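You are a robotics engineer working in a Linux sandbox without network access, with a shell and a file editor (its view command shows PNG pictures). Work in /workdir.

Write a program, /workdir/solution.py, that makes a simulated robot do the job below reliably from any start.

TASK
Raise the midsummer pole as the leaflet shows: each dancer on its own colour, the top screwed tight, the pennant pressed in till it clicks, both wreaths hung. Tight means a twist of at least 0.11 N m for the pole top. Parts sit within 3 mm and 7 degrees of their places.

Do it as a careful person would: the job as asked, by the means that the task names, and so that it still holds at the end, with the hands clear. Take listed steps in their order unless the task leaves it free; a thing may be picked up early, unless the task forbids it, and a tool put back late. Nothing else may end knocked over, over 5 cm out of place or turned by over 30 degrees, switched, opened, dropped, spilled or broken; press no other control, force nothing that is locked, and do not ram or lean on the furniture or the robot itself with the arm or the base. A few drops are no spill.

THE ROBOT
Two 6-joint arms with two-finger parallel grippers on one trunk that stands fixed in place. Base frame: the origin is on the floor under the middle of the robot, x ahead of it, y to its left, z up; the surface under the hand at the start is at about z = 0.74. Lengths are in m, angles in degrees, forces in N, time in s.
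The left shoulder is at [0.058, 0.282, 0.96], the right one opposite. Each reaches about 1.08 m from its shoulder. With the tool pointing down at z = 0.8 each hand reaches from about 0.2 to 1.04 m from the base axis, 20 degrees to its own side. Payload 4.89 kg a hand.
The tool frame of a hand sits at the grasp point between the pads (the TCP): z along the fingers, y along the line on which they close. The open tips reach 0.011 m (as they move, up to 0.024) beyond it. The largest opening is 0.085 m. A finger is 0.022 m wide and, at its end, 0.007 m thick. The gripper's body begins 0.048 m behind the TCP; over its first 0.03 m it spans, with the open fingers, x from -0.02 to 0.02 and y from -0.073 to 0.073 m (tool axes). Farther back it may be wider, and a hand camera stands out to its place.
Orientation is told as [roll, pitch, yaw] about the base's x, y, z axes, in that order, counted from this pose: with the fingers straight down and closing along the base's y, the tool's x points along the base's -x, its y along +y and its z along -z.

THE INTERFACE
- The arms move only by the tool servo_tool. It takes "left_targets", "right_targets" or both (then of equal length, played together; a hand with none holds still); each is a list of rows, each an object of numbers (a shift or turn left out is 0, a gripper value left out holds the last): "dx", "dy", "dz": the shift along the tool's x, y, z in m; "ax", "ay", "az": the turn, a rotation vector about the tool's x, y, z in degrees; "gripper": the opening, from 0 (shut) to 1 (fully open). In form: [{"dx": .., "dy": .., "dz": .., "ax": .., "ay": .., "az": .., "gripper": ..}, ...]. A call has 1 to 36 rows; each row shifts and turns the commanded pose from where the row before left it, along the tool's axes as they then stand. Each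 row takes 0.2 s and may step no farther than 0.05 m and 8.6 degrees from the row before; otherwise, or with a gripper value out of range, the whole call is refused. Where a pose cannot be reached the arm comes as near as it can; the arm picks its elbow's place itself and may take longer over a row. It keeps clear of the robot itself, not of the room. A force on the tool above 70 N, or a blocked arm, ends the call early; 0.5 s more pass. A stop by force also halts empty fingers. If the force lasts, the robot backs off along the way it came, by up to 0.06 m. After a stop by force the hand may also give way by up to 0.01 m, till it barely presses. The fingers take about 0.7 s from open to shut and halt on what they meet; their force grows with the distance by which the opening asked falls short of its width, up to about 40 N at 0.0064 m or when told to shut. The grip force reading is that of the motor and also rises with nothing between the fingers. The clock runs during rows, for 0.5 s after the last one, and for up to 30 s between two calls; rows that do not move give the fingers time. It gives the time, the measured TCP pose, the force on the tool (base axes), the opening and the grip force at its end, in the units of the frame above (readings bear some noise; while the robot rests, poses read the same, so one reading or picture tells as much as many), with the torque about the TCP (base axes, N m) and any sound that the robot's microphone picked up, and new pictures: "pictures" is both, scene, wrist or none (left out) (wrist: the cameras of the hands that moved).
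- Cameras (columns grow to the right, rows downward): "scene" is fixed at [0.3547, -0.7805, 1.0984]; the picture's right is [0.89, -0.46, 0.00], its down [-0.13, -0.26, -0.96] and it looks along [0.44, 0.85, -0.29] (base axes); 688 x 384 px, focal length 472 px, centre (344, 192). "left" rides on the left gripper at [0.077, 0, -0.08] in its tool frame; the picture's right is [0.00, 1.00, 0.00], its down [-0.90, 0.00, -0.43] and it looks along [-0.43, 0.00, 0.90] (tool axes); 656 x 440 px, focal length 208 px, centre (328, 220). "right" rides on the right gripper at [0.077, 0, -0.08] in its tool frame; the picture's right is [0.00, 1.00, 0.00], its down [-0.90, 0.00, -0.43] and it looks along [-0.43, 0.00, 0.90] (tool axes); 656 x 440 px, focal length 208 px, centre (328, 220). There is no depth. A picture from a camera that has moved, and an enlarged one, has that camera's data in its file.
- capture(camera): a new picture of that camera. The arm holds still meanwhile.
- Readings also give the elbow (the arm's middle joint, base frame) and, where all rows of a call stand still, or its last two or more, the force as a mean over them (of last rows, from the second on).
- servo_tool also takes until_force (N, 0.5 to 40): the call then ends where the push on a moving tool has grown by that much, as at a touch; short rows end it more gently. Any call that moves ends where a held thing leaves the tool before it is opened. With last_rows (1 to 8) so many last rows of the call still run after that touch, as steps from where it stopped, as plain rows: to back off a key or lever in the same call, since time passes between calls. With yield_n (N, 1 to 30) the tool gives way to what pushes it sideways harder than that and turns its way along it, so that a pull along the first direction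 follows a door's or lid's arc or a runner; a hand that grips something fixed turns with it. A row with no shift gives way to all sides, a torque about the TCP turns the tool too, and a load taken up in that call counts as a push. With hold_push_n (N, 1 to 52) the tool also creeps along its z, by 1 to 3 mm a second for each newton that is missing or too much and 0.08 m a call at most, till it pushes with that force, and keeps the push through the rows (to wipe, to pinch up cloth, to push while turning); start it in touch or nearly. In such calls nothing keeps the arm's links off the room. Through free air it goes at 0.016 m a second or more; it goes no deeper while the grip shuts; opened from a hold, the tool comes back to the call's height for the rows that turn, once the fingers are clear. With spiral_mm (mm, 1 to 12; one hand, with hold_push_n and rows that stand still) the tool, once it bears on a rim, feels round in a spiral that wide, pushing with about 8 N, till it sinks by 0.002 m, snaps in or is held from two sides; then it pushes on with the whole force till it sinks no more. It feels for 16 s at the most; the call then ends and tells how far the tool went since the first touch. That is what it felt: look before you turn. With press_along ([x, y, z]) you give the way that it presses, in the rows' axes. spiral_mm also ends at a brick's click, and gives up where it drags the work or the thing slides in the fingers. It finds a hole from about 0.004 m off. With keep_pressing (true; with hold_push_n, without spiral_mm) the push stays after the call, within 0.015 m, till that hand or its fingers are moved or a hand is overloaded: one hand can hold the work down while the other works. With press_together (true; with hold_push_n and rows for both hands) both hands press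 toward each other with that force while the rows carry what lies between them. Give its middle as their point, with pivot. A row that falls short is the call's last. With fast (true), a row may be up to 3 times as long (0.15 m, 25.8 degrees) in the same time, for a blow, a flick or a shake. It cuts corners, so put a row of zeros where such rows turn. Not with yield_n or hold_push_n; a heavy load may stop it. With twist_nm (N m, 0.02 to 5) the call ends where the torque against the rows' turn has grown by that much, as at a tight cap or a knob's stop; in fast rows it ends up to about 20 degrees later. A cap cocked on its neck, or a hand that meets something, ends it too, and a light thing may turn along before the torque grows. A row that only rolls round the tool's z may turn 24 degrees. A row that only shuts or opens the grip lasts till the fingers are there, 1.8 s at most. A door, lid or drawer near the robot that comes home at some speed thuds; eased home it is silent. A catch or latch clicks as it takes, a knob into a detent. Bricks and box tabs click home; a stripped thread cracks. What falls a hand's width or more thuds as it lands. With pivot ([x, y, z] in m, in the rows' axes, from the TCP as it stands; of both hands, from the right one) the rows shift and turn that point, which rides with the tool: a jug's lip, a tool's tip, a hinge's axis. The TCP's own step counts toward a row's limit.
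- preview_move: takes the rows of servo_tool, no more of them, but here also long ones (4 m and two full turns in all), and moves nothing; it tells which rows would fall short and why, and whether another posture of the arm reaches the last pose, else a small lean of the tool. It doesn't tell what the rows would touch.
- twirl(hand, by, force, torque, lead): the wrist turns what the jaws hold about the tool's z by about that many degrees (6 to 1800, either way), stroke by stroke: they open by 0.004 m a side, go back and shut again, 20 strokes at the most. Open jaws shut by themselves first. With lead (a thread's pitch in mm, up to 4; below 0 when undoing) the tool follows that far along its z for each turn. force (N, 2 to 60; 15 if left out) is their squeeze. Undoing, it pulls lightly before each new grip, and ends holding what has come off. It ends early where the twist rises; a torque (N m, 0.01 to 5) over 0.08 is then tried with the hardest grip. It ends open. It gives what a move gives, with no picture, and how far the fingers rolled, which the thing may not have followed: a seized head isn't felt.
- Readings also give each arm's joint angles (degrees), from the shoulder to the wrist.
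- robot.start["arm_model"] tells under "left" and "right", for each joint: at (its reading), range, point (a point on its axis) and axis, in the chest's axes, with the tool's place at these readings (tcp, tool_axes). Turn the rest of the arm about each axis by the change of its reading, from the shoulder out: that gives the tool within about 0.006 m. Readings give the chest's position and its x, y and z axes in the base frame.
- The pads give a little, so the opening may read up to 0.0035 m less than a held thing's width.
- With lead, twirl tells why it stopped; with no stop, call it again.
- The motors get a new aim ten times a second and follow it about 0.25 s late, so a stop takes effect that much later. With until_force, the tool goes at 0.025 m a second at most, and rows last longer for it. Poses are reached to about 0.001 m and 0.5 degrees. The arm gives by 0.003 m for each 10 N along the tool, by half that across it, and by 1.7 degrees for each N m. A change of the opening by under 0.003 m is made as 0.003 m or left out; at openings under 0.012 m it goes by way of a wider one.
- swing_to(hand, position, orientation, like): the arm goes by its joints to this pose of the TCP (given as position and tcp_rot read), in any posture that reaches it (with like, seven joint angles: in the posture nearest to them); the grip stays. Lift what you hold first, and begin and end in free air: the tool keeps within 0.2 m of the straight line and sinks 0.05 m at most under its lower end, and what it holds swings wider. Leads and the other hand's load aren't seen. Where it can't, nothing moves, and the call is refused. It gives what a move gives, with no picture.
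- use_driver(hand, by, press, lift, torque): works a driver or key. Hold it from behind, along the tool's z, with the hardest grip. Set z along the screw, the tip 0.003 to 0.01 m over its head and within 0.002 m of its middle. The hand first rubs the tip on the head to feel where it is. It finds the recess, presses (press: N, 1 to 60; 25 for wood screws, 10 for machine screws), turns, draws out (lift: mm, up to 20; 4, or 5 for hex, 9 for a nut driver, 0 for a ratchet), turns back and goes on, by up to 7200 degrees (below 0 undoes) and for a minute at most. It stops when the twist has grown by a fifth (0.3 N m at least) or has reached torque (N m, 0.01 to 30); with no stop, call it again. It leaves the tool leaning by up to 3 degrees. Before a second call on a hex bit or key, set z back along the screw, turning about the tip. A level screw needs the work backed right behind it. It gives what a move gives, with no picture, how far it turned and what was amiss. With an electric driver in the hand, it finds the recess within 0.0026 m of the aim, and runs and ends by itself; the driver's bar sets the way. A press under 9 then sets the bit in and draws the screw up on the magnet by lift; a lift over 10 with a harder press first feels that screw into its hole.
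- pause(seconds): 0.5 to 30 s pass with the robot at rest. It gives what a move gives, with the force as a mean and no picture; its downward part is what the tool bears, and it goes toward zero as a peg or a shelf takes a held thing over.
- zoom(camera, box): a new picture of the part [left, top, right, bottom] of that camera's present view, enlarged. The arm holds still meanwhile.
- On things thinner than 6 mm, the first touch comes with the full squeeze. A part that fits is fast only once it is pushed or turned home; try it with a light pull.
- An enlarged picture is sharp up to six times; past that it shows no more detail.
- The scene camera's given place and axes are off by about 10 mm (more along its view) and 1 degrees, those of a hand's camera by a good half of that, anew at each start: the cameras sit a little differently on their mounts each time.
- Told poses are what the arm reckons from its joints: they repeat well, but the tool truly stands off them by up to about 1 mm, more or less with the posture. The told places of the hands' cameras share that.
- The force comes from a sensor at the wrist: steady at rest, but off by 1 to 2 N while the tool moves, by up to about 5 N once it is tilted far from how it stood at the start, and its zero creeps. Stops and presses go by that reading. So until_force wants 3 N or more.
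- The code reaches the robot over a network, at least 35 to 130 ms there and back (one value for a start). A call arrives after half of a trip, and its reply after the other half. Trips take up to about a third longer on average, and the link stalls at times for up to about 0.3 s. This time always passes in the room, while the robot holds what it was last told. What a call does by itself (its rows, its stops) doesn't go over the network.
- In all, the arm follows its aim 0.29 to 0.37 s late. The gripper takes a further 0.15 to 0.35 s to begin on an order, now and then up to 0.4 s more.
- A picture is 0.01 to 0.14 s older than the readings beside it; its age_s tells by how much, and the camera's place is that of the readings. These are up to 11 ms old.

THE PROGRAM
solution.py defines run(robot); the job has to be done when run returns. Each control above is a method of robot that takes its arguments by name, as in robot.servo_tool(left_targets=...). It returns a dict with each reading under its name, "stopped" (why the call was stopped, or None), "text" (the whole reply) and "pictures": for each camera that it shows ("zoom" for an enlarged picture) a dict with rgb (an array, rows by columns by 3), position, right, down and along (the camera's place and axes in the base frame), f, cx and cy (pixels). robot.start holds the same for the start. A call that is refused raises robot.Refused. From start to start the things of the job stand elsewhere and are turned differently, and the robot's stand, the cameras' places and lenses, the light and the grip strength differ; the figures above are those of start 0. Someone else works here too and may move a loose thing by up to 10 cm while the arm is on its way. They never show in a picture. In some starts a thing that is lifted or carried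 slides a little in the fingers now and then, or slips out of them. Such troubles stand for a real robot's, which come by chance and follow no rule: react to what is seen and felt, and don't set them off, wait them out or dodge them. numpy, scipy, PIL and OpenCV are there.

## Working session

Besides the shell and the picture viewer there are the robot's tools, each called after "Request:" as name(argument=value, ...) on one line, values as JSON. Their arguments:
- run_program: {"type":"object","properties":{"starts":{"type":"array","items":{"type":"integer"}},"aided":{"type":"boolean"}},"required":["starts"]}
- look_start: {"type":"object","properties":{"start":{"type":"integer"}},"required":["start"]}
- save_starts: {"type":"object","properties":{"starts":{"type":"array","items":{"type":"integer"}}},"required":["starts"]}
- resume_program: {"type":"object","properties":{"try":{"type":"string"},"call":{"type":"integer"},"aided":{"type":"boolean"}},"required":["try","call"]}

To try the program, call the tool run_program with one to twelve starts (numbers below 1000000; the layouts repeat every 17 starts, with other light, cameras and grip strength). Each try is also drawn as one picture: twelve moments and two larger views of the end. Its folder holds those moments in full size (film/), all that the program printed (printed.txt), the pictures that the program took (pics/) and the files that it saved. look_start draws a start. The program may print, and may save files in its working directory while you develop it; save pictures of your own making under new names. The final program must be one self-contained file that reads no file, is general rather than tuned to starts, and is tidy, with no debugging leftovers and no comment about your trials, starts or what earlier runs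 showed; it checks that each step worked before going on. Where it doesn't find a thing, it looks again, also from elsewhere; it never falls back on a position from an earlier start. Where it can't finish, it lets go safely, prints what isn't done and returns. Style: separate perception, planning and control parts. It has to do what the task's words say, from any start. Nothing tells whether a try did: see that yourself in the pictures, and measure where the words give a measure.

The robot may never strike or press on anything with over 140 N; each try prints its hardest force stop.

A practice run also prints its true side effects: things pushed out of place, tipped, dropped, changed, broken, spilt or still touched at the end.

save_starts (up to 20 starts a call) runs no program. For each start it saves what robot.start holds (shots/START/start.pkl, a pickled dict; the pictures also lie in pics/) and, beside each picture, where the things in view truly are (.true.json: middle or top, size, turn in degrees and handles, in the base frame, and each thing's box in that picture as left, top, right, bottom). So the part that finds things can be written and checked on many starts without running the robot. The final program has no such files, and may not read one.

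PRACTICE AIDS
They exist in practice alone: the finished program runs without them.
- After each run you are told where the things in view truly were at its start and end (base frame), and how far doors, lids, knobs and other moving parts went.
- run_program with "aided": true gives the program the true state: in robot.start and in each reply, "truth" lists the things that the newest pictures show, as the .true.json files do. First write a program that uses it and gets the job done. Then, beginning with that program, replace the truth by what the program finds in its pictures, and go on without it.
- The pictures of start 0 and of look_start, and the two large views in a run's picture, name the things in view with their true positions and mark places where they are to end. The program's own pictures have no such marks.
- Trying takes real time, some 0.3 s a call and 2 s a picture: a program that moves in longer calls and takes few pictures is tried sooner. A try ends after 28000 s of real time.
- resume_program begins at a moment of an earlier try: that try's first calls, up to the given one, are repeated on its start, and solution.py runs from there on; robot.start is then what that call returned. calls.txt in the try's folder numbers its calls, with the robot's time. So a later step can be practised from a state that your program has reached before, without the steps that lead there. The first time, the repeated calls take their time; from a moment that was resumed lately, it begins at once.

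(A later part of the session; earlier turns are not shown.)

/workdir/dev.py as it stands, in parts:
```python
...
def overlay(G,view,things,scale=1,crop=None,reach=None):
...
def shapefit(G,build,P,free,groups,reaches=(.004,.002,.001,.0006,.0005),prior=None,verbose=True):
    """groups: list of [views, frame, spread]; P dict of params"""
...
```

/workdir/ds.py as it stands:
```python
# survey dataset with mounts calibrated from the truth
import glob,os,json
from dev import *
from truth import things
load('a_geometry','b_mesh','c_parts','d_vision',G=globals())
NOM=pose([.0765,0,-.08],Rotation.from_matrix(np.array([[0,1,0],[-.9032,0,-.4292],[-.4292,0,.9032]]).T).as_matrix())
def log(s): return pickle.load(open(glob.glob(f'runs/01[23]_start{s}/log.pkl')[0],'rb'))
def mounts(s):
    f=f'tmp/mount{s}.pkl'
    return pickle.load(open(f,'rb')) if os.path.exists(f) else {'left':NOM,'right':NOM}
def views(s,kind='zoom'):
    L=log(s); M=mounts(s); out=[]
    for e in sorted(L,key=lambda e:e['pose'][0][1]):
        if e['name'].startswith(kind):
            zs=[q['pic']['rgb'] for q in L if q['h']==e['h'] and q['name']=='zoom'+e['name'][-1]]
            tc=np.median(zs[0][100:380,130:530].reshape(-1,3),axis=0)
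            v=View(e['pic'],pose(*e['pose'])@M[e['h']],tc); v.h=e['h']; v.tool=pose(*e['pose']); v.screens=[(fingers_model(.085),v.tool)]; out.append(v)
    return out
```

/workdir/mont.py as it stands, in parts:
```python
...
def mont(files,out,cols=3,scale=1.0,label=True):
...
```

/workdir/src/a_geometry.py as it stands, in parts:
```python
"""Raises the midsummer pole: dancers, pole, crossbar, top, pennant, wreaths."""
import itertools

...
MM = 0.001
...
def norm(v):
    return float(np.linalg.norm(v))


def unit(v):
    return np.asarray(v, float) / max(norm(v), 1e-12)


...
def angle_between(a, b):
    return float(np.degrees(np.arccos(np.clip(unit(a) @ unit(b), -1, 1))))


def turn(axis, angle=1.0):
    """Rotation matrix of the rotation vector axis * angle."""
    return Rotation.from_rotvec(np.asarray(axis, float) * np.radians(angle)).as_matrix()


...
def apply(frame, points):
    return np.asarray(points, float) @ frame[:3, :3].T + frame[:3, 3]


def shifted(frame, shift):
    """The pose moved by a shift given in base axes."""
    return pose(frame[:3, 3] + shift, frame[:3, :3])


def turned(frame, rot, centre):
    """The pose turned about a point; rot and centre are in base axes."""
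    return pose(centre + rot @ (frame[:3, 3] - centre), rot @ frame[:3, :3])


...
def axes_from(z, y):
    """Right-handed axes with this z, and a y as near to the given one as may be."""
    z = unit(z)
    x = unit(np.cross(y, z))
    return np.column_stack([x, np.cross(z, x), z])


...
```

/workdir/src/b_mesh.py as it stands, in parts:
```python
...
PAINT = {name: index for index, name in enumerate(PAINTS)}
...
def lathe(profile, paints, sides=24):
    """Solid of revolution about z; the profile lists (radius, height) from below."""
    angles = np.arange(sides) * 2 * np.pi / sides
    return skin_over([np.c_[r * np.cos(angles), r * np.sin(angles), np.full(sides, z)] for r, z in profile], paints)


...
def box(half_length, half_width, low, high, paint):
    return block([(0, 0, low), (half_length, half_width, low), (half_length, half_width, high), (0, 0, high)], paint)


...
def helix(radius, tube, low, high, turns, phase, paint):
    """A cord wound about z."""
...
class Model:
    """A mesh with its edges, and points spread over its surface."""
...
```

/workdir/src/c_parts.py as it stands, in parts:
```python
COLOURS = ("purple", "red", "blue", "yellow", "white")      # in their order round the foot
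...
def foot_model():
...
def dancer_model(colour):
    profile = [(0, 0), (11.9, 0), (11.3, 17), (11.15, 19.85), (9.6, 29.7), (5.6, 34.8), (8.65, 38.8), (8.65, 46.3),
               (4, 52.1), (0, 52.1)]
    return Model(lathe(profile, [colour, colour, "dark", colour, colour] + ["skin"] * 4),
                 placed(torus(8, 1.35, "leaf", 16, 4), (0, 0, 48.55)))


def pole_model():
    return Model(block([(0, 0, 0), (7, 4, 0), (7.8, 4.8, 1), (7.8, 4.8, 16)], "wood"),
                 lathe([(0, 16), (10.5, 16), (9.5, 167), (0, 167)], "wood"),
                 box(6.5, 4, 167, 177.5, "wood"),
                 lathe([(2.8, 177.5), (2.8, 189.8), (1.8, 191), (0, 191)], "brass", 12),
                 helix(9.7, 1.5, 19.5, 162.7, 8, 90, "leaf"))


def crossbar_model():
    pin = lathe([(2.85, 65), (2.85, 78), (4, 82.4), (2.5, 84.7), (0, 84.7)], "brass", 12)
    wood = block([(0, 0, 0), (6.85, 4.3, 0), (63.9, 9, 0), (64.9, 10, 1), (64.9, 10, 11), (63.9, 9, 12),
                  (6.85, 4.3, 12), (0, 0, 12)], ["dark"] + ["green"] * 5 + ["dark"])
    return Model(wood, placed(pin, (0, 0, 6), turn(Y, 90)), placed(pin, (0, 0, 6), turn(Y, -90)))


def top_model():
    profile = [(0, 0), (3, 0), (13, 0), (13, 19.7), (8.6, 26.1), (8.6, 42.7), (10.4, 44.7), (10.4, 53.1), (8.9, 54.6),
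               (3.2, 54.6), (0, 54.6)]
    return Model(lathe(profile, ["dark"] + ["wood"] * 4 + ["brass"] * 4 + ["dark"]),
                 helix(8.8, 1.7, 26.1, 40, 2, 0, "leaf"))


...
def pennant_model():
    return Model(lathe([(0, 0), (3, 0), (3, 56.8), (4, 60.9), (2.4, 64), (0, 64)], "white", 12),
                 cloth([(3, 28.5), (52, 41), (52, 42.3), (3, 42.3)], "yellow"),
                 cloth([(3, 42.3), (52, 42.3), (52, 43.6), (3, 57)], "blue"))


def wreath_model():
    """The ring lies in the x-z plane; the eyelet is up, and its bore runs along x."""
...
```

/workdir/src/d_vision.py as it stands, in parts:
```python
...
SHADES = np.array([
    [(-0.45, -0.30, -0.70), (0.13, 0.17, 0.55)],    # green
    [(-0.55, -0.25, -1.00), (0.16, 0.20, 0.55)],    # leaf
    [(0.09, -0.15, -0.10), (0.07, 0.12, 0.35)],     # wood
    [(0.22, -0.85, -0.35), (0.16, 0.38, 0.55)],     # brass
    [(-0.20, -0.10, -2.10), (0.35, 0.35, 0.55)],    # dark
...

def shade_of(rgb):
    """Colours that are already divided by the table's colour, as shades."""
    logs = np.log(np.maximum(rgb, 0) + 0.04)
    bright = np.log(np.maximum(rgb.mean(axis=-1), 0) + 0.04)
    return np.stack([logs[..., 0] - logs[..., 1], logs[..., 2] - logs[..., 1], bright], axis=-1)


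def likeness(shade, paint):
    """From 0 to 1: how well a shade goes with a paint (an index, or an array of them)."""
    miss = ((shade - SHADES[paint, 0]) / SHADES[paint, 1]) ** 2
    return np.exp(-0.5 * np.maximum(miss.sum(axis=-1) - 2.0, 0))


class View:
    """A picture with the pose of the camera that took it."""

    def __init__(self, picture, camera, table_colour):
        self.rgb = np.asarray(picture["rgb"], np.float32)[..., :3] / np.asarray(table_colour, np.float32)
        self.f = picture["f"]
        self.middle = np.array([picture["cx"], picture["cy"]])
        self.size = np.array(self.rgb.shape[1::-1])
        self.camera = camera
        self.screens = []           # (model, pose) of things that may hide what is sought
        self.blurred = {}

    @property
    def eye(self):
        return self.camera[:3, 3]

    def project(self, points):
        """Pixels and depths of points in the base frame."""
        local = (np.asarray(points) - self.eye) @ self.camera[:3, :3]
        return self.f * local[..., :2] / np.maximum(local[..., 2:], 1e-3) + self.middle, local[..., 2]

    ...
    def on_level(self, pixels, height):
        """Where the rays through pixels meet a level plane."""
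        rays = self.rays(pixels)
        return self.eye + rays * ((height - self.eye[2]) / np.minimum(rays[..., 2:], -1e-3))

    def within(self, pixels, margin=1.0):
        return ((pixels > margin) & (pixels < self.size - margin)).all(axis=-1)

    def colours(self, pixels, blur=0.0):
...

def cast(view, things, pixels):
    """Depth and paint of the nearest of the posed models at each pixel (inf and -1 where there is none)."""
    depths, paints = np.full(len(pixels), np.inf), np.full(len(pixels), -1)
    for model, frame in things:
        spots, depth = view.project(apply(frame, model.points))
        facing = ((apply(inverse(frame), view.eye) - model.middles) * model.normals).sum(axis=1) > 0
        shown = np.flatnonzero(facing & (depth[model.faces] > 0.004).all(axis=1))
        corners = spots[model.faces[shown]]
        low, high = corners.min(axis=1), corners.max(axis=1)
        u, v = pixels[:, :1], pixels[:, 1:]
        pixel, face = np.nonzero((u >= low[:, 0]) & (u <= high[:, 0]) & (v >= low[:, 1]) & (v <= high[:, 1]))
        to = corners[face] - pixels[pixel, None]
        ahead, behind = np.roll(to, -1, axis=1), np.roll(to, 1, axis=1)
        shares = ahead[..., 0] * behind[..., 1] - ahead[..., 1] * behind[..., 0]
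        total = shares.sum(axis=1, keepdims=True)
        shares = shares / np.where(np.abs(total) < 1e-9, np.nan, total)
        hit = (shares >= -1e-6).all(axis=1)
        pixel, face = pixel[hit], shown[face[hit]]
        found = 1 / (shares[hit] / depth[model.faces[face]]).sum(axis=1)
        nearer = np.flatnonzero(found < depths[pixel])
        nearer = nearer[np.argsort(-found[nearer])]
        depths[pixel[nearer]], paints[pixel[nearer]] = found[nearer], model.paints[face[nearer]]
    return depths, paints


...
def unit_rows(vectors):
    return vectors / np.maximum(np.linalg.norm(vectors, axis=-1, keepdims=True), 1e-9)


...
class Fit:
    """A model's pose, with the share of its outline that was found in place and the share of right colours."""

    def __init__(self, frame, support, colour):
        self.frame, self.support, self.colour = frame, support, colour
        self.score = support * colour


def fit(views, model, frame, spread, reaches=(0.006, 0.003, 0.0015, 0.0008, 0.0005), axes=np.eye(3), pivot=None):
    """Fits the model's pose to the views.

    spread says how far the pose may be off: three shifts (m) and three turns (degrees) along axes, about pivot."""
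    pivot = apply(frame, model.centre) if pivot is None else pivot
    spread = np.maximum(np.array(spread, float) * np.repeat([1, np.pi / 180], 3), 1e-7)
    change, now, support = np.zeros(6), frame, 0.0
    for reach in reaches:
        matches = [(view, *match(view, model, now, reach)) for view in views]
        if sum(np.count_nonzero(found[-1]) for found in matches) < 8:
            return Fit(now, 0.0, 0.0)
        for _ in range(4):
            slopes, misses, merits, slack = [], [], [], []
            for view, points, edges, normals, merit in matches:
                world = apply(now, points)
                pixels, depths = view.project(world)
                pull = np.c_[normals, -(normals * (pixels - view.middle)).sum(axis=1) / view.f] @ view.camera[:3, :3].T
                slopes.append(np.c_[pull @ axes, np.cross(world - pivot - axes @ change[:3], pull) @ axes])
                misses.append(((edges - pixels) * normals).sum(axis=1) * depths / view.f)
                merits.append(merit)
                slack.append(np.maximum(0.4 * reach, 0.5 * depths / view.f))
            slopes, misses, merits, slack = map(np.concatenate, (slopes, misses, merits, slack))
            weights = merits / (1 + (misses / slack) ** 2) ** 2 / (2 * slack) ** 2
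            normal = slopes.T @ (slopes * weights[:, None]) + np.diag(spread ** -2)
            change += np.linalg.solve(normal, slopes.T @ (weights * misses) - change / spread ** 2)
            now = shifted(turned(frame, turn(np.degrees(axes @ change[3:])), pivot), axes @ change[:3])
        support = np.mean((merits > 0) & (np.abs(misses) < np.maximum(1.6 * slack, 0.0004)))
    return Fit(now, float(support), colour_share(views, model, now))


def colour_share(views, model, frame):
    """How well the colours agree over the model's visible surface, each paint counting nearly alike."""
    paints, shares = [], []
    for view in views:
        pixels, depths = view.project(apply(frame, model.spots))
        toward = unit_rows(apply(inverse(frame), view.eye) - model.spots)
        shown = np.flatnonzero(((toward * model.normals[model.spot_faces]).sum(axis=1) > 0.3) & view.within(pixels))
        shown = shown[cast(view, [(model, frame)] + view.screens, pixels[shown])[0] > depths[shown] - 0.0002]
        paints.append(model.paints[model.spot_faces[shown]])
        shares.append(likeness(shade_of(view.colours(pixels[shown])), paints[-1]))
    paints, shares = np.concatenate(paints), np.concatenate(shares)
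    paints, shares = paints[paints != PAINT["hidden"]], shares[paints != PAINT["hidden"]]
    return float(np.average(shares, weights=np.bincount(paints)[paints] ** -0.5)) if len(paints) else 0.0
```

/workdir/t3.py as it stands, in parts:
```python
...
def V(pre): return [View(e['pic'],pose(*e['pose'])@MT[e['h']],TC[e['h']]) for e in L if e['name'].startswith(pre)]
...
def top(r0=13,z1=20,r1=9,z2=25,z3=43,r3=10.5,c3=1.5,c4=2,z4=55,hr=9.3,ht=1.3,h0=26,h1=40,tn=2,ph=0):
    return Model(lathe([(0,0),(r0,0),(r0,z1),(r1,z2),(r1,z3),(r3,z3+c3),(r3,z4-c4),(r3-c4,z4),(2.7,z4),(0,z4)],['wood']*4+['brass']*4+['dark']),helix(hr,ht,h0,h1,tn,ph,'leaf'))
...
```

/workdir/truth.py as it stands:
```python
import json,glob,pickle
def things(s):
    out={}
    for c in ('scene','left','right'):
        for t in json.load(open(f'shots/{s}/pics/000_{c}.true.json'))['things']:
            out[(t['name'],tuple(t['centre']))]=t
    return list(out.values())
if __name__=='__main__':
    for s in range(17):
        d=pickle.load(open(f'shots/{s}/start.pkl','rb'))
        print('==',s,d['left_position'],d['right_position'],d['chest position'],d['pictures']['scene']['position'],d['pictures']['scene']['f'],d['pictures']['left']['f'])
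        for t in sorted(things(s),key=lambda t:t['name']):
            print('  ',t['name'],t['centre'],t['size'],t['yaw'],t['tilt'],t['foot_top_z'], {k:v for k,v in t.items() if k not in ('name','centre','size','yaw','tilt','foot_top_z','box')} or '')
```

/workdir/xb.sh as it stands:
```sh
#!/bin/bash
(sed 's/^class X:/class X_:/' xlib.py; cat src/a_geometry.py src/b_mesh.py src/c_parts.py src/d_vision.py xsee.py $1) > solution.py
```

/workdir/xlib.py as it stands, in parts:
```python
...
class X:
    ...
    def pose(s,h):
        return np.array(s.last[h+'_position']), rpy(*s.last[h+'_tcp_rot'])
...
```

```bash
cd /workdir && python3 - <<'E'
import re
s=open('src/d_vision.py').read()
s=s.replace('''        self.blurred = {}

''','''        self.blurred, self.charts = {}, {}

''',1)
s=s.replace('''def cast(view, things, pixels):''','''    def chart(self, paint):
        """For each pixel, the best likeness to a paint at it or next to it."""
        if "shade" not in self.charts:
            self.charts["shade"] = shade_of(cv2.GaussianBlur(self.rgb, (0, 0), 0.6))
        if paint not in self.charts:
            self.charts[paint] = cv2.dilate(likeness(self.charts["shade"], paint).astype(np.float32), np.ones((2, 2)))
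        return self.charts[paint]


def cast(view, things, pixels):''',1).replace('''* v)


    def chart''','''* v)

    def chart''')
s=s.replace('''def fit(views, model, frame, spread, reaches=(0.006, 0.003, 0.0015, 0.0008, 0.0005), axes=np.eye(3), pivot=None):
    """Fits the model's pose to the views.

    spread says how far the pose may be off: three shifts (m) and three turns (degrees) along axes, about pivot."""
    pivot = apply(frame, model.centre) if pivot is None else pivot
    spread = np.maximum(np.array(spread, float) * np.repeat([1, np.pi / 180], 3), 1e-7)
    change, now, support = np.zeros(6), frame, 0.0''','''def fit(views, model, frame, spread, reaches=(0.006, 0.003, 0.0015, 0.0008, 0.0005), axes=np.eye(3), pivot=None,
        spin=0.0):
    """Fits the model's pose to the views.

    spread says how far the pose may be off: three shifts (m) and three turns (degrees) along axes, about pivot.
    spin is a further turn about the model's own z."""
    pivot = apply(frame, model.centre) if pivot is None else pivot
    spread = np.maximum(np.r_[spread[:3], np.radians(spread[3:]), np.radians(spin)], 1e-7)
    change, now, support = np.zeros(7), frame, 0.0''')
s=s.replace('''                slopes.append(np.c_[pull @ axes, np.cross(world - pivot - axes @ change[:3], pull) @ axes])''','''                slopes.append(np.c_[pull @ axes, np.cross(world - pivot - axes @ change[:3], pull) @ axes,
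                                    np.cross(world - now[:3, 3], pull) @ now[:3, 2]])''')
s=s.replace('''            now = shifted(turned(frame, turn(np.degrees(axes @ change[3:])), pivot), axes @ change[:3])''','''            now = shifted(turned(frame, turn(np.degrees(axes @ change[3:6])), pivot), axes @ change[:3])
            now = now @ pose(rot=turn(Z, np.degrees(change[6])))''')
s=s.rstrip()+'''


def probes(model, rest):
    """A few spots of each paint that can be seen from above in that resting pose: points, normals and paint."""
    points, normals = apply(rest, model.spots), model.normals[model.spot_faces] @ rest[:3, :3].T
    paints = model.paints[model.spot_faces]
    for paint in np.unique(paints[paints != PAINT["hidden"]]):
        open_ = np.flatnonzero((paints == paint) & (normals[:, 2] > -0.3))
        if len(open_) > 2:
            some = open_[np.linspace(0, len(open_) - 1, min(len(open_), 24)).astype(int)]
            yield points[some], normals[some], paint


def agreement(view, groups, places, yaws, floor=0.0):
    """How well the probes' colours agree with the view for each place and yaw; nan where they are out of it."""
    scores, left = np.ones(len(places)), np.arange(len(places))
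    for points, normals, paint in groups:
        cos, sin = np.cos(np.radians(yaws[left]))[:, None], np.sin(np.radians(yaws[left]))[:, None]
        spots = places[left, None] + np.stack([cos * points[:, 0] - sin * points[:, 1],
                                               sin * points[:, 0] + cos * points[:, 1], 0 * cos + points[:, 2]], -1)
        to_eye = unit_rows(view.eye - places[left] - points.mean(axis=0) * Z)
        to_eye = np.c_[cos * to_eye[:, :1] + sin * to_eye[:, 1:2], cos * to_eye[:, 1:2] - sin * to_eye[:, :1], to_eye[:, 2]]
        pixels = view.project(spots)[0]
        weights = np.clip(to_eye @ normals.T, 0, 1) * view.within(pixels)
        col, row = np.moveaxis(np.clip(pixels, 0, view.size - 1).astype(int), -1, 0)
        share = ((view.chart(paint)[row, col] * weights).sum(axis=1) + 0.1) / (weights.sum(axis=1) + 0.3)
        scores[left] *= (0.1 + 0.9 * share) ** (1 / len(groups))
        scores[left[scores[left] < floor]] = 0
        left = left[scores[left] > 0]
    return np.where(view.within(view.project(places)[0], 5), scores, np.nan)


def search(views, model, rests, key, allowed, grain=0.003, count=4):
    """The likeliest poses of a model that rests in one of the given ways, turned about the vertical at will.

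    key is the paint to start from; allowed tells for places whether the model may be there."""
    found = []
    for rest in rests:
        groups = sorted(probes(model, rest), key=lambda group: (group[2] in TABLE_LIKE, group[2] == PAINT[key]))
        points, normals, _ = next(group for group in groups if group[2] == PAINT[key])
        anchor = points[np.argmax(normals[:, 2] + points[:, 2] * 20)]
        steps = int(np.clip(np.pi * 2 * np.linalg.norm(apply(rest, model.points)[:, :2], axis=1).max() / grain, 12, 120))
        circle = np.arange(steps) * 360 / steps
        arms = np.array([turn(Z, yaw) @ anchor for yaw in circle])
        for view in views:
            ground = view.on_level(np.argwhere(view.chart(PAINT[key]) > 0.5)[:, ::-1] + 0.5, anchor[2])
            ground = ground[np.unique(np.round(ground[:, :2] / grain) @ [1, 1e4], return_index=True)[1]]
            ground = ground[allowed(ground)]
            places, yaws = (ground[:, None] - arms).reshape(-1, 3), np.tile(circle, len(ground))
            scores = np.concatenate([np.zeros(0)] + [
                agreement(view, groups, places[at:at + 20000], yaws[at:at + 20000], 0.62)
                for at in range(0, len(places), 20000)])
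            best = np.argsort(-np.nan_to_num(scores))[:400]
            best = best[scores[best] > 0]
            if len(best):
                everywhere = np.array([agreement(other, groups, places[best], yaws[best]) for other in views])
                scores = (np.nanmean(everywhere, axis=0) + scores[best]) / 2
                found += [(score, rest, place, yaw) for score, place, yaw in zip(scores, places[best], yaws[best])]
    frames = []
    for score, rest, place, yaw in sorted(found, key=lambda entry: -entry[0]):
        frame = pose(place, turn(Z, yaw)) @ rest
        if all(norm(apply(frame, model.centre) - apply(other, model.centre)) > 4 * grain
               or angle_between(frame[:3, 2], other[:3, 2]) > 40 for other in frames):
            frames.append(frame)
            if len(frames) == count:
                break
    return frames
'''
s=s.replace('''def shade_of(rgb):''','''TABLE_LIKE = [PAINT[name] for name in ("wood", "skin", "white")]


def shade_of(rgb):''',1).replace('])\n\n\nTABLE_LIKE','])\nTABLE_LIKE')
open('src/d_vision.py','w').write(s)
E
cat > t5.py <<'E'
from ds import *
import time,sys
def rest(model,rot,lift=0):
    p=model.points@rot.T; c=rot@model.centre
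    return pose([-c[0],-c[1],.74+lift-p[:,2].min()],rot)
I=np.eye(3)
K={}
m=foot_model(); K['foot']=(m,[rest(m,I)],'purple','maypole foot')
for c in COLOURS:
    m=dancer_model(c); K[c]=(m,[rest(m,I)],c if c!='white' else 'leaf','peg dancer')
m=crossbar_model(); K['bar']=(m,[rest(m,I)],'brass','crossbar')
m=wreath_model(); K['wreath']=(m,[rest(m,turn(X,86))],'leaf','flower wreath')
m=top_model(); K['top']=(m,[rest(m,turn(Y,94)@turn(Z,a)) for a in (0,120,240)],'brass','pole top')
m=pole_model(); K['pole']=(m,[rest(m,I,.007)],'leaf','garlanded pole')
m=pennant_model(); K['pen']=(m,[rest(m,I,.005)],'blue','pennant')
allowed=lambda P:(P[:,0]>.6)&(P[:,0]<1.1)&(P[:,1]>-.55)&(P[:,1]<.7)
if __name__=='__main__':
  for s in map(int,sys.argv[1:]):
    vs=views(s); T=things(s); obs={'left':[],'right':[]}
    for k,(m,rs,key,name) in K.items():
        if k in('pole','pen','top'): continue
        for v in vs:
            t0=time.time(); fr=search([v],m,rs,key,allowed,count=2); t1=time.time()
            for f in fr:
                r=fit([v],m,f,[.01,.01,.0003,.3,.3,20])
                c=apply(r.frame,m.centre); tt=min((t for t in T if t['name']==name),key=lambda t:norm(t['centre']-c))
                if r.score>.4 and norm(tt['centre']-c)<.025 and v.within(v.project(c)[0],30):
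                    obs[v.h].append((v,v.project(c)[0],np.array(tt['centre']))); break
    M={}
    for h,o in obs.items():
        def res(x):
            Mt=NOM@pose(x[:3]*MM,turn(x[3:])); out=[x[:3]/8*.5,x[3:]/.7*.5]
            for v,px,c in o:
                v.camera=v.tool@Mt; out.append(v.project(c)[0]-px)
            return np.concatenate(out)
        x=least_squares(res,np.zeros(6),loss='soft_l1',f_scale=.7); M[h]=NOM@pose(x.x[:3]*MM,turn(x.x[3:])); print(s,h,len(o),x.x,'rms px',np.sqrt(np.mean(x.fun[6:]**2)).round(2),flush=True)
    pickle.dump(M,open(f'tmp/mount{s}.pkl','wb'))
E
time python3 t5.py 0 4
```

```text
0 left 1 [ 1.15  7.56  2.47 -0.43  0.11 -0.1 ] rms px 0.02
0 right 3 [ 0.8  -3.4   4.81  0.07  0.12  0.13] rms px 0.02
4 left 2 [-1.51  2.86  6.22 -0.26 -0.1   0.11] rms px 0.03
4 right 4 [-0.49 -4.83  0.09  0.15  0.36  0.05] rms px 0.08
real	0m13.109s
user	0m21.134s
sys	0m1.920s
```

```bash
cd /workdir && cat > t6.py <<'E'
from t5 import *
s=int(sys.argv[1]); vs=views(s); T=things(s); ims=[]
for v in vs:
    th=[]
    for k,(m,rs,key,name) in K.items():
        t0=time.time(); fr=search([v],m,rs,key,allowed,count=2); t1=time.time(); out=''
        for f in fr:
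            r=fit([v],m,f,[.01,.01,.0003,.3,.3,20],spin=60*(k=='top'))
            c=apply(r.frame,m.centre); d=min(norm(t['centre']-c) for t in T if t['name']==name)
            out+=f' | d{d*1e3:.0f} s{r.support:.2f} c{r.colour:.2f}'
            if d<.03: th.append((m,r.frame))
        if out: print(k,'%.2f'%(t1-t0),out,end=';  ')
    print(); ims.append(overlay(globals(),v,th,1.4))
mont(ims,'tmp/m.png',2,1)
E
python3 t6.py 0
```

```text
bar 0.94  | d0 s0.90 c0.76;  
foot 0.21  | d1 s0.99 c0.79 | d1 s0.99 c0.79;  bar 0.93  | d0 s0.88 c0.80 | d370 s0.10 c0.65;  pen 0.04  | d17 s0.18 c0.44;  
foot 0.27  | d0 s0.88 c0.76;  bar 1.01  | d362 s0.05 c0.61;  
bar 0.72  | d414 s0.27 c0.81 | d404 s0.22 c0.84;  
```

View /workdir/tmp/m.png

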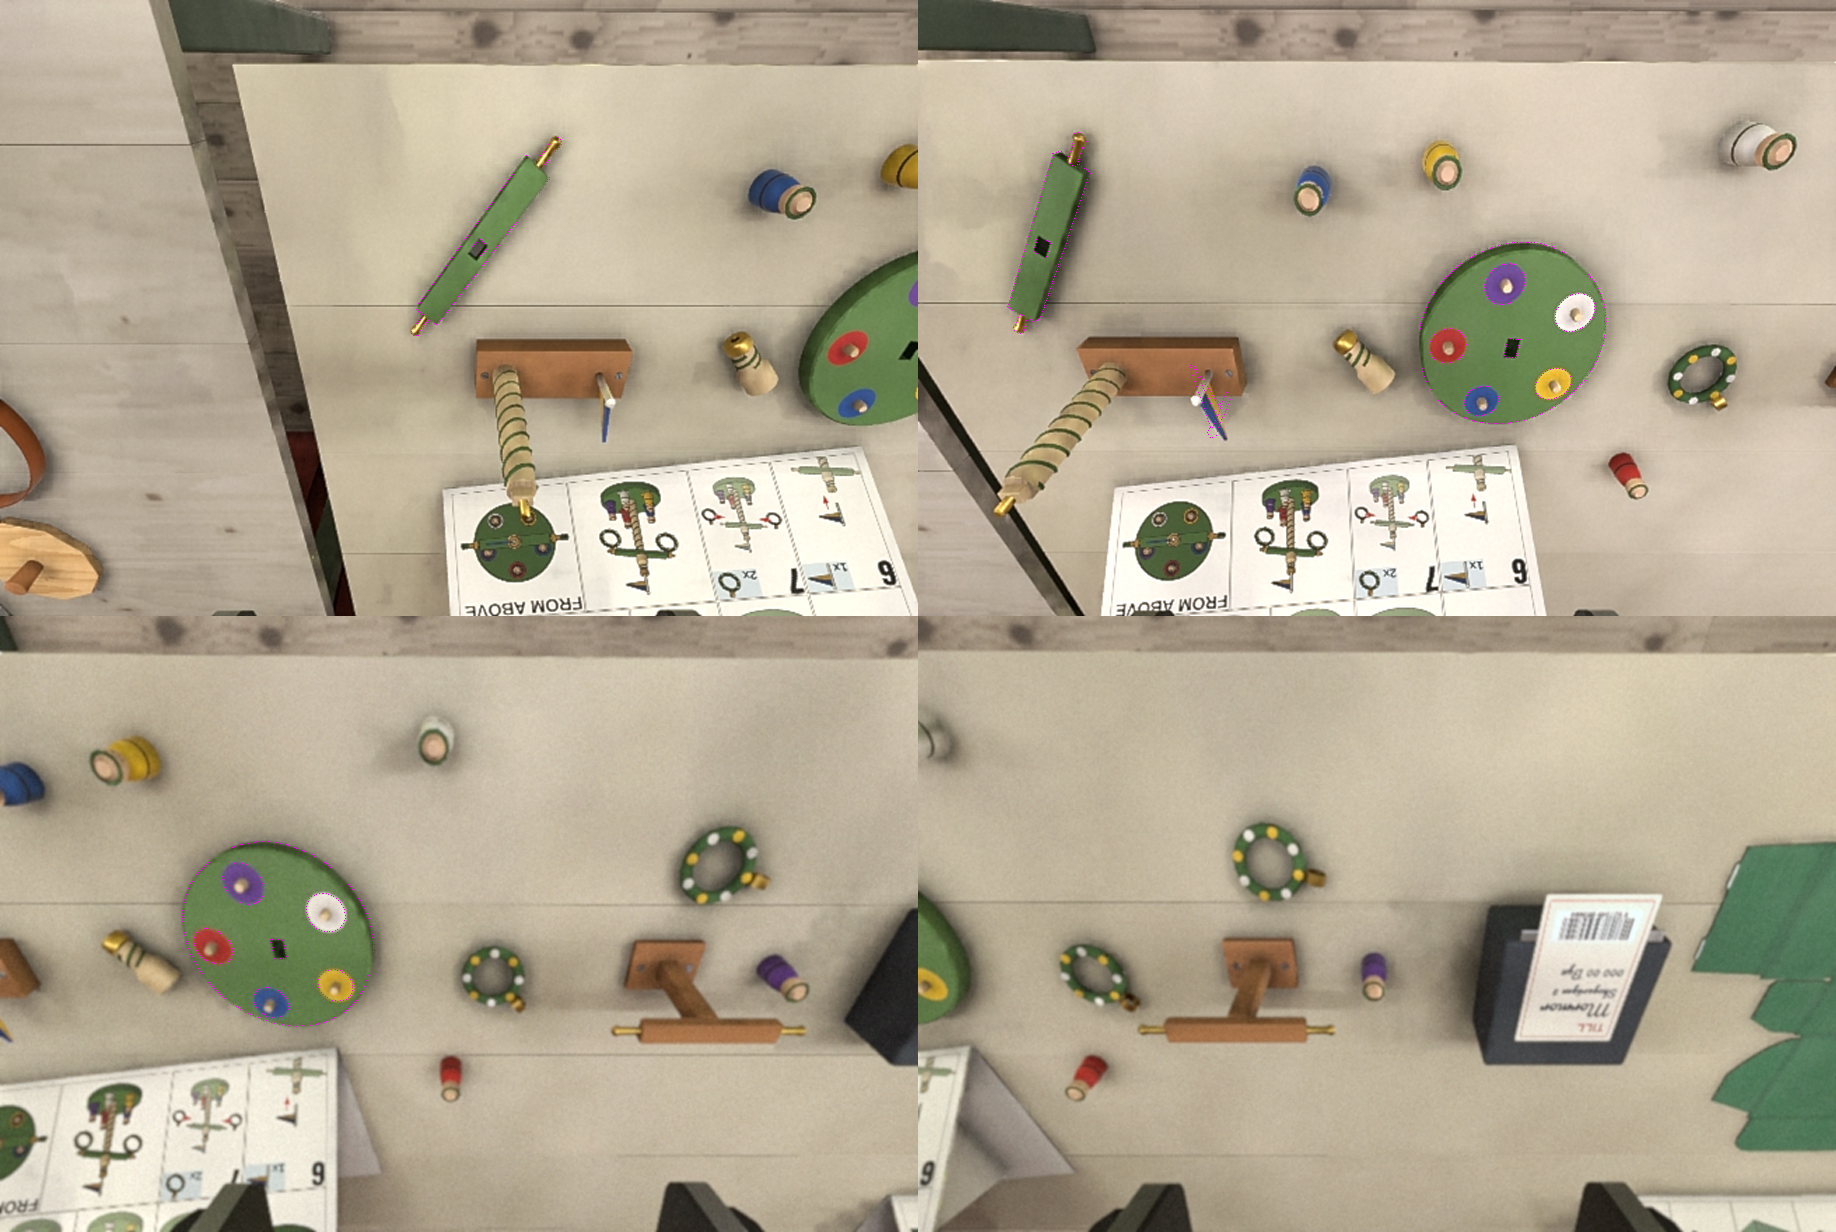

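```bash
cd /workdir && python3 - <<'E'
s=open('src/d_vision.py').read()
s=s[:s.index('def colour_share(')]
a=s.index('    def chart(self'); b=s.index('def cast(')
s=s[:a].rstrip()+'\n\n\n'+s[b:]
s=s.replace('self.blurred, self.charts = {}, {}','self.blurred = {}')
s=s.replace('''TABLE_LIKE = [PAINT[name] for name in ("wood", "skin", "white")]\n''','')
s=s.replace('''class View:''','''def tint_of(rgb):
    """How a colour stands out from the table top and its shadows; strong colours are toned down."""
    tint = shade_of(rgb)
    tint[..., 2] = 0.35 * np.minimum(tint[..., 2] + 0.25, 0)
    return tint / np.sqrt(np.linalg.norm(tint, axis=-1, keepdims=True) + 0.15)


def paint_colours(paints):
    """The colours of paints against the table top; -1 is the table itself."""
    shade = np.where(np.asarray(paints)[..., None] < 0, 0.0, SHADES[paints, 0])
    rgb = np.exp(shade[..., [0, 2, 1]] * [1, 0, 1])
    return np.maximum(rgb / rgb.mean(axis=-1, keepdims=True) * np.exp(shade[..., 2:]) - 0.04, 0)


class View:''',1)
s=s.replace('''    """A model's pose, with the share of its outline that was found in place and the share of right colours."""

    def __init__(self, frame, support, colour):
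        self.frame, self.support, self.colour = frame, support, colour
        self.score = support * colour
''','''    """A model's pose, the share of its outline that was found in place, and how much the pictures resemble it."""

    def __init__(self, frame, support, score):
        self.frame, self.support, self.score = frame, support, score
''').replace('colour_share(views, model, now)','resemblance(views, model, now)')
s+='''def resemblance(views, model, frame):
    """From 0 to 1: how much the views look like a drawing of the model on the table; nan if it is out of sight."""
    agree = total = seen = 0.0
    for view in views:
        pixels, depths = view.project(apply(frame, model.points))
        if depths.min() < 0.02:
            continue
        scale = view.f / depths.mean()
        low, high = np.clip([pixels.min(axis=0) - 0.005 * scale, pixels.max(axis=0) + 0.005 * scale], 0, view.size)
        step = max(0.001 * scale, 1.0, np.sqrt(np.prod(high - low) / 4000))
        grid = np.stack(np.meshgrid(*(np.arange(a, b, step) for a, b in zip(low, high))), axis=-1)
        if min(grid.shape[:2]) < 4:
            continue
        hits, paints = (out.reshape(grid.shape[:2]) for out in cast(view, [(model, frame)], grid.reshape(-1, 2)))
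        reach = 2 * int(0.003 * scale / step + 1) + 1
        used = cv2.dilate((paints >= 0).astype(np.uint8), np.ones((reach, reach))) > 0
        drawn = paint_colours(np.where(paints == PAINT["hidden"], -1, paints))
        drawn = tint_of(cv2.GaussianBlur(drawn, (0, 0), max(0.7, 1.2 / step)))
        shown = tint_of(view.colours(grid, min(0.6 * step, 4)))
        weights = used & (paints != PAINT["hidden"])
        screened = np.zeros(used.shape, np.uint8)
        behind, _ = cast(view, view.screens, grid[used])
        screened[used] = np.isfinite(behind) & ((behind < hits[used]) | (paints[used] < 0))
        weights &= cv2.dilate(screened, np.ones((3, 3))) == 0
        area = (step / scale) ** 2
        agree += 2 * area * (drawn * shown)[weights].sum()
        total += area * (drawn ** 2 + shown ** 2)[weights].sum()
        seen = max(seen, area * (weights & (paints >= 0)).sum())
    return agree / total if seen > 0.04 * model.areas.sum() else np.nan


def agreement(view, model, rest, places, yaws, count):
    """A quick resemblance, from a few spots of the surface, for many places and yaws at once."""
    some = np.flatnonzero((model.normals[model.spot_faces] @ rest[2, :3] > -0.3)
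                          & (model.paints[model.spot_faces] != PAINT["hidden"]))
    some = some[np.linspace(0, len(some) - 1, count).astype(int)]
    points, faces = apply(rest, model.spots[some]), model.spot_faces[some]
    turns = Rotation.from_euler("z", yaws[:, None], degrees=True).as_matrix()
    pixels = view.project(places[:, None] + points @ turns.transpose(0, 2, 1))[0]
    to_eye = np.einsum("nk,nkd->nd", unit_rows(view.eye - places - points.mean(axis=0) * Z), turns)
    weights = np.clip(to_eye @ rest[:3, :3] @ model.normals[faces].T, 0, 1)
    col, row = np.moveaxis(np.clip(pixels, 0, view.size - 1).astype(int), -1, 0)
    shown = view.tints[row, col] * view.within(pixels)[..., None]
    drawn = tint_of(paint_colours(model.paints[faces]))
    return (2 * ((shown * drawn).sum(axis=-1) * weights).sum(axis=1)
            / (((shown ** 2 + drawn ** 2).sum(axis=-1) * weights).sum(axis=1) + 1e-6))


def proposals(view, model, rest, key, allowed, grain):
    """Poses, with their quick scores, that put a spot of the key paint on a pixel of about that colour."""
    keyed = np.flatnonzero(model.paints[model.spot_faces] == PAINT[key])
    points = apply(rest, model.spots[keyed])
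    anchor = points[np.argmax(model.normals[model.spot_faces[keyed]] @ rest[2, :3] + 20 * points[:, 2])]
    sought = tint_of(paint_colours(PAINT[key]))
    along = view.tints @ unit(sought)
    like = (along > 0.4 * norm(sought)) & (along > 0.85 * np.linalg.norm(view.tints, axis=-1))
    ground = view.on_level(np.argwhere(like)[:, ::-1] + 0.5, anchor[2])
    ground = ground[np.unique(np.round(ground[:, :2] / grain) @ [1, 1e4], return_index=True)[1]]
    ground = ground[allowed(ground)]
    steps = int(np.clip(1.5 * np.pi * np.linalg.norm(apply(rest, model.points)[:, :2], axis=1).max() / grain, 12, 120))
    circle = np.arange(steps) * 360 / steps
    places = (ground[:, None] - np.array([turn(Z, yaw) @ anchor for yaw in circle])).reshape(-1, 3)
    yaws, scores = np.tile(circle, len(ground)), np.zeros(0)
    for count, keep in ((16, 6000), (200, 300)):
        scores = np.concatenate([scores[:0]] + [agreement(view, model, rest, places[at:at + 20000], yaws[at:at + 20000], count)
                                                for at in range(0, len(places), 20000)])
        best = np.argsort(-scores)[:keep]
        places, yaws, scores = places[best], yaws[best], scores[best]
    return [(score, pose(place, turn(Z, yaw)) @ rest) for score, place, yaw in zip(scores, places, yaws)]


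def distinct(model, entries, spacing, count):
    """The best of the (score, pose) entries, leaving out those that are close to a better one."""
    kept, marks = [], np.zeros((0, 8, 3))
    for score, frame in sorted(entries, key=lambda entry: -entry[0]):
        mark = apply(frame, model.spots[::len(model.spots) // 8][:8])
        if len(kept) < count and (np.linalg.norm(marks - mark, axis=-1).max(axis=-1) > spacing).all():
            kept.append((score, frame))
            marks = np.vstack([marks, mark[None]])
    return kept


def search(views, model, rests, key, allowed, grain=0.003):
    """The likeliest poses, best first, of a model that rests in one of the given ways and may be turned at will."""
    entries = []
    for view, rest in itertools.product(views, rests):
        entries += distinct(model, proposals(view, model, rest, key, allowed, grain), 4 * grain, 6)
    entries = [(np.nan_to_num(resemblance(views, model, frame)), frame) for _, frame in distinct(model, entries, grain, 24)]
    return distinct(model, entries, 4 * grain, 6)
'''
s=s.replace('''    def project(self, points):''','''    @functools.cached_property
    def tints(self):
        return tint_of(cv2.GaussianBlur(self.rgb, (0, 0), 0.7))

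    def project(self, points):''')
open('src/d_vision.py','w').write(s)
s=open('src/a_geometry.py').read().replace('import itertools','import functools\nimport itertools'); open('src/a_geometry.py','w').write(s)
E
cat > t6.py <<'E'
from t5 import *
for s in map(int,sys.argv[1:]):
    vs=views(s); T=things(s); th=[]; print('start',s,end=': ')
    for k,(m,rs,key,name) in K.items():
        t0=time.time(); fr=search(vs,m,rs,key,allowed); t1=time.time(); good=[];bad=[0]
        for sc,f in fr:
            c=apply(f,m.centre); d=min(norm(t['centre']-c) for t in T if t['name']==name)
            (good if d<.02 else bad).append(sc)
            if d<.02 and len(good)==1: th.append((m,f)); dd=d
        print(k,'%.2f(%d)/%.2f t%.1f'%(max(good+[0]),dd*1e3 if good else -1,max(bad),t1-t0),end=' | ')
    print()
mont([overlay(globals(),v,th,1.) for v in vs],'tmp/m.png',2,1)
E
python3 t6.py 4 0
```

```text
start 4: foot 0.93(2)/0.20 t3.6 | purple 0.94(1)/0.00 t1.0 | red 0.95(0)/0.57 t1.2 | blue 0.92(0)/0.00 t1.1 | yellow 0.96(0)/0.72 t1.7 | white 0.76(1)/0.36 t2.3 | bar 0.93(0)/0.71 t3.8 | wreath 0.76(3)/0.60 t3.8 | top 0.78(0)/0.70 t6.2 | pole 0.00(-1)/0.34 t3.2 | pen 0.47(3)/0.32 t1.7 | 
start 0: foot 0.92(0)/0.00 t3.2 | purple 0.92(2)/0.00 t0.9 | red 0.95(1)/0.00 t1.2 | blue 0.87(1)/0.00 t1.0 | yellow 0.95(0)/0.72 t2.0 | white 0.58(1)/0.28 t2.2 | bar 0.91(0)/0.71 t4.4 | wreath 0.82(3)/0.63 t3.7 | top 0.88(1)/0.65 t6.2 | pole 0.00(-1)/0.35 t2.9 | pen 0.32(3)/0.25 t1.4 | 
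```

```bash
cd /workdir && cat > t7.py <<'E'
from t5 import *
for s in map(int,sys.argv[1:]):
    if os.path.exists(f'tmp/mount{s}.pkl'): os.remove(f'tmp/mount{s}.pkl')
    vs=views(s); T=things(s); obs={'left':[],'right':[]}
    for k,(m,rs,key,name) in K.items():
        if k in('pole','pen','top','white','wreath'): continue
        near=lambda P:np.min([np.linalg.norm((P-t['centre'])[:,:2],axis=1) for t in T if t['name']==name],0)<m.radius+.02
        for v in vs:
            for sc,f in search([v],m,rs,key,near)[:1]:
                r=fit([v],m,f,[.01,.01,.0003,.3,.3,20],reaches=(.003,.002,.001))
                c=apply(r.frame,m.centre); tt=min((t for t in T if t['name']==name),key=lambda t:norm(t['centre']-c))
                if r.score>.8 and norm(tt['centre']-c)<.025 and v.within(v.project(c)[0],30):
                    obs[v.h].append((v,v.project(c)[0],np.array(tt['centre'])))
    M={}
    for h,o in obs.items():
        def res(x):
            Mt=NOM@pose(x[:3]*MM,turn(x[3:])); out=[x[:3]/5*.5,x[3:]/.5*.5]
            for v,px,c in o:
                v.camera=v.tool@Mt; out.append(v.project(c)[0]-px)
            return np.concatenate(out)
        x=least_squares(res,np.zeros(6),loss='soft_l1',f_scale=.7); M[h]=NOM@pose(x.x[:3]*MM,turn(x.x[3:])); print(s,h,len(o),x.x,np.sqrt(np.mean(x.fun[6:]**2)).round(2),end='   ')
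    pickle.dump(M,open(f'tmp/mount{s}.pkl','wb')); print()
E
export OMP_NUM_THREADS=1 OPENBLAS_NUM_THREADS=1; (python3 t7.py 0 1 2 3 4 5 6 7 8 > tmp/a.txt & python3 t7.py 9 10 11 12 13 14 15 16 > tmp/b.txt; wait); cat tmp/a.txt tmp/b.txt; sed -n 1,14p t3.py | cut -c1-260
```

```text
0 left 6 [-2.23  8.    7.25 -0.2   0.34  0.08] 0.24   0 right 6 [-0.14 -3.03  4.76  0.16  0.25  0.09] 0.52   
1 left 11 [-3.18  0.27  0.81 -0.29  0.3   0.41] 0.3   1 right 4 [-0.83 -4.23  6.36 -0.06 -0.12 -0.39] 0.11   
2 left 9 [ 2.88 -0.93  9.87 -0.47  0.21  0.38] 0.22   2 right 5 [ 3.8  -2.23 -0.49 -0.08 -0.44  0.11] 0.19   
3 left 9 [ 0.44 -0.93 -2.19  0.21 -0.15  0.13] 0.37   3 right 9 [ 1.59  2.32 -6.69 -0.61 -0.07  0.4 ] 0.67   
4 left 6 [-0.52  1.62  4.82 -0.39 -0.14  0.12] 0.43   4 right 9 [ 0.   -3.56  0.22  0.27  0.28  0.02] 0.26   
5 left 9 [-1.93 -1.63 -7.81 -0.38 -0.35  0.14] 0.23   5 right 6 [ 1.79 -4.73  1.23  0.16  0.41  0.34] 0.17   
6 left 9 [ 3.57 -3.29 -1.51  0.39 -0.87 -0.37] 0.41   6 right 5 [-1.62  0.37 -6.37 -0.19  0.45 -0.76] 0.25   
7 left 7 [ 3.71  2.29  7.11  0.31 -0.04 -0.15] 0.18   7 right 8 [-4.62 -1.23 10.08  0.12 -0.05 -0.05] 0.48   
8 left 6 [ 3.09  1.25 -1.18  0.21  0.14  0.5 ] 0.27   8 right 9 [ 4.13 -0.39  5.71  0.12  0.58 -0.  ] 0.21   
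9 left 8 [ 0.92 -1.23  4.71 -0.02  0.12 -0.31] 0.21   9 right 5 [-1.35 -3.47 -3.56  0.2  -0.42  0.01] 0.28   
10 left 10 [ 1.7  -4.1  -3.96 -0.01 -0.5   0.02] 0.44   10 right 7 [-3.17 -4.6  11.43  0.31 -0.26 -0.74] 0.73   
11 left 8 [-3.41 -1.3  -4.49  0.   -0.09  0.12] 0.32   11 right 5 [-3.47  0.4  -2.1   0.07  0.12  0.11] 0.25   
12 left 7 [-0.73  0.63 10.92 -0.4   0.38  0.18] 0.32   12 right 7 [-1.93 -0.89 -7.9   0.54  0.27 -0.45] 0.44   
13 left 9 [  1.46  -1.47 -12.64  -0.25   0.26  -0.02] 0.59   13 right 6 [  0.66  -1.05 -11.12  -0.42  -0.24   0.08] 0.6   
14 left 8 [-0.26  1.72 -6.32  0.48  0.54  0.62] 0.45   14 right 9 [  0.38   2.47 -10.72   0.04   0.13  -0.27] 0.5   
15 left 5 [ 2.81  1.61 -5.18 -0.66  0.2  -0.38] 0.33   15 right 10 [-2.97 -0.26 -1.57  0.49 -0.08 -0.22] 0.34   
16 left 4 [ 4.48  5.43  0.11 -0.37  0.21 -0.09] 0.35   16 right 11 [-9.59 -4.89 -7.5   0.14  0.01  0.16] 0.35   
from dev import *
import sys
load('a_geometry','b_mesh','d_vision',G=globals())
L=pickle.load(open('runs/004_start0/log.pkl','rb'))
NOM=pose([.0765,0,-.08],Rotation.from_matrix(np.array([[0,1,0],[-.9032,0,-.4292],[-.4292,0,.9032]]).T).as_matrix())
MT={'right':NOM@pose(np.array([.46,-1.35,5.06])*MM,turn([.42,.16,.11])),'left':NOM@pose(np.array([-2.26,6.2,4.94])*MM,turn([-.5,.39,.13]))}
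TC={'right':[160,146,122],'left':[199,171,141]}
def V(pre): return [View(e['pic'],pose(*e['pose'])@MT[e['h']],TC[e['h']]) for e in L if e['name'].startswith(pre)]
def dancer(c='white',r0=12,r1=10.8,z1=15.5,z2=18.5,r2=10.6,r3=9.3,z3=29,r4=6,z4=33,r5=8.5,z5=37,z6=46,r7=4,z7=52,wr=8.6,wz=47.5,wt=1.5):
    return Model(lathe([(0,0),(r0,0),(r1,z1),(r2,z2),(r3,z3),(r4,z4),(r5,z5),(r5,z6),(r7,z7),(0,z7)],[c,c,'dark',c,c,'skin','skin','skin','skin']),placed(torus(wr,wt,'leaf',16,4),(0,0,wz)))
def top(r0=13,z1=20,r1=9,z2=25,z3=43,r3=10.5,c3=1.5,c4=2,z4=55,hr=9.3,ht=1.3,h0=26,h1=40,tn=2,ph=0):
    return Model(lathe([(0,0),(r0,0),(r0,z1),(r1,z2),(r1,z3),(r3,z3+c3),(r3,z4-c4),(r3-c4,z4),(2.7,z4),(0,z4)],['wood']*4+['brass']*4+['dark']),helix(hr,ht,h0,h1,tn,ph,'leaf'))
def pole(r=10,z0=15,z1=163,a=7,b=4.5,z2=174,rs=3,z3=191,hr=10,ht=1.3,h0=20,h1=158,tn=7,ph=0):
    return Model(lathe([(0,z0),(r,z0),(r,z1),(0,z1)],'wood'),box(a,b,z1,z2,'wood'),lathe([(rs,z2),(rs,z3-1),(rs-1,z3),(0,z3)],'brass',12),helix(hr,ht,h0,h1,tn,ph,'leaf'))
```

```bash
cd /workdir && cat > t8.py <<'E'
from t3 import *
G=globals()
def pole2(z0=17.5,r0=10.5,r1=9.5,z1=167.5,a=6.5,b=4,z2=178,rs=2.8,z3=191,hr=9.7,ht=1.5,h0=20,h1=163,tn=8,ph=90):
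    return Model(lathe([(0,z0),(r0,z0),(r1,z1),(0,z1)],'wood'),box(a,b,z1,z2,'wood'),lathe([(rs,z2),(rs,z3-1.2),(rs-1,z3),(0,z3)],'brass',12),helix(hr,ht,h0,h1,tn,ph,'leaf'))
P=dict(z0=17.5,r0=10.5,r1=9.5,z1=167.5,a=6.5,b=4,z2=178,rs=2.8,z3=191,hr=9.7,ht=1.5,h0=20,h1=163,tn=8,ph=90)
g=[[V('pole'),pose([.81007,-.28968,.7465],turn(Z,-90)),[.001,.001,1e-6,.3,.3,1e-3]]]
P=shapefit(G,pole2,P,list(P),g,reaches=(.003,.002,.001,.001,.0006,.0005),prior=3)
ims=[overlay(G,v,[(pole2(**P),g[0][1])],1) for v in g[0][0]]
best=[]
T0=pose([.82384,-.06173,.75439],axes_from([-.74,-.67,-.07],Z))
Q=dict(r0=13,z1=19.7,r1=8.6,z2=26.1,z3=42.7,r3=10.4,c3=2,c4=1.5,z4=54.6,hr=8.8,ht=1.7,h0=26.1,h1=40,tn=2,ph=0)
for a in range(0,360,45):
    r=fit(V('top'),top(**Q),T0@pose(rot=turn(Z,a)),[.002]*3+[2,2,2],spin=60); best.append((r.score*r.support,r))
r=max(best,key=lambda x:x[0])[1]; print(r.score,r.support,r.frame)
g2=[[V('top'),r.frame,[.001]*3+[2,2,2]]]
Q=shapefit(G,top,Q,list(Q),g2,reaches=(.002,.001,.001,.0006,.0005),prior=3); print(g2[0][1],g2[0][1][2,3]*1e3)
ims+=[overlay(G,v,[(top(**Q),g2[0][1])],1) for v in g2[0][0][:3]]
mont(ims,'tmp/m.png',3,1)
E
python3 t8.py
```

```text
z0=17.56(±0.26) r0=10.51(±0.13) r1=9.55(±0.09) z1=167.58(±0.30) a=6.40(±0.19) b=3.73(±0.33) z2=177.62(±0.17) rs=2.73(±0.12) z3=191.57(±0.49) hr=8.44(±2.14) ht=1.61(±2.15) h0=19.74(±2.21) h1=162.60(±1.49) tn=7.85(±0.05) ph=89.97(±3.00) | med abs res mm 0.096
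0.9280076254074813 0.7257824143070045 [[-0.06 -0.67 -0.74  0.82]
 [-0.03  0.74 -0.67 -0.06]
 [ 1.   -0.02 -0.07  0.75]
 [ 0.    0.    0.    1.  ]]Traceback (most recent call last):
  File "/workdir/t8.py", line 16, in <module>
    Q=shapefit(G,top,Q,list(Q),g2,reaches=(.002,.001,.001,.0006,.0005),prior=3); print(g2[0][1],g2[0][1][2,3]*1e3)
  File "/workdir/dev.py", line 31, in shapefit
    M=build(**P); D=[(build(**{**P,k:P[k]+0.01}).points-M.points)/0.01 for k in free]
                      ~~~~~~~~~~~~~~~~~~~~~~~~~~~~~~~~~^~~~~~~~~
ValueError: operands could not be broadcast together with shapes (294,3) (290,3) 
```

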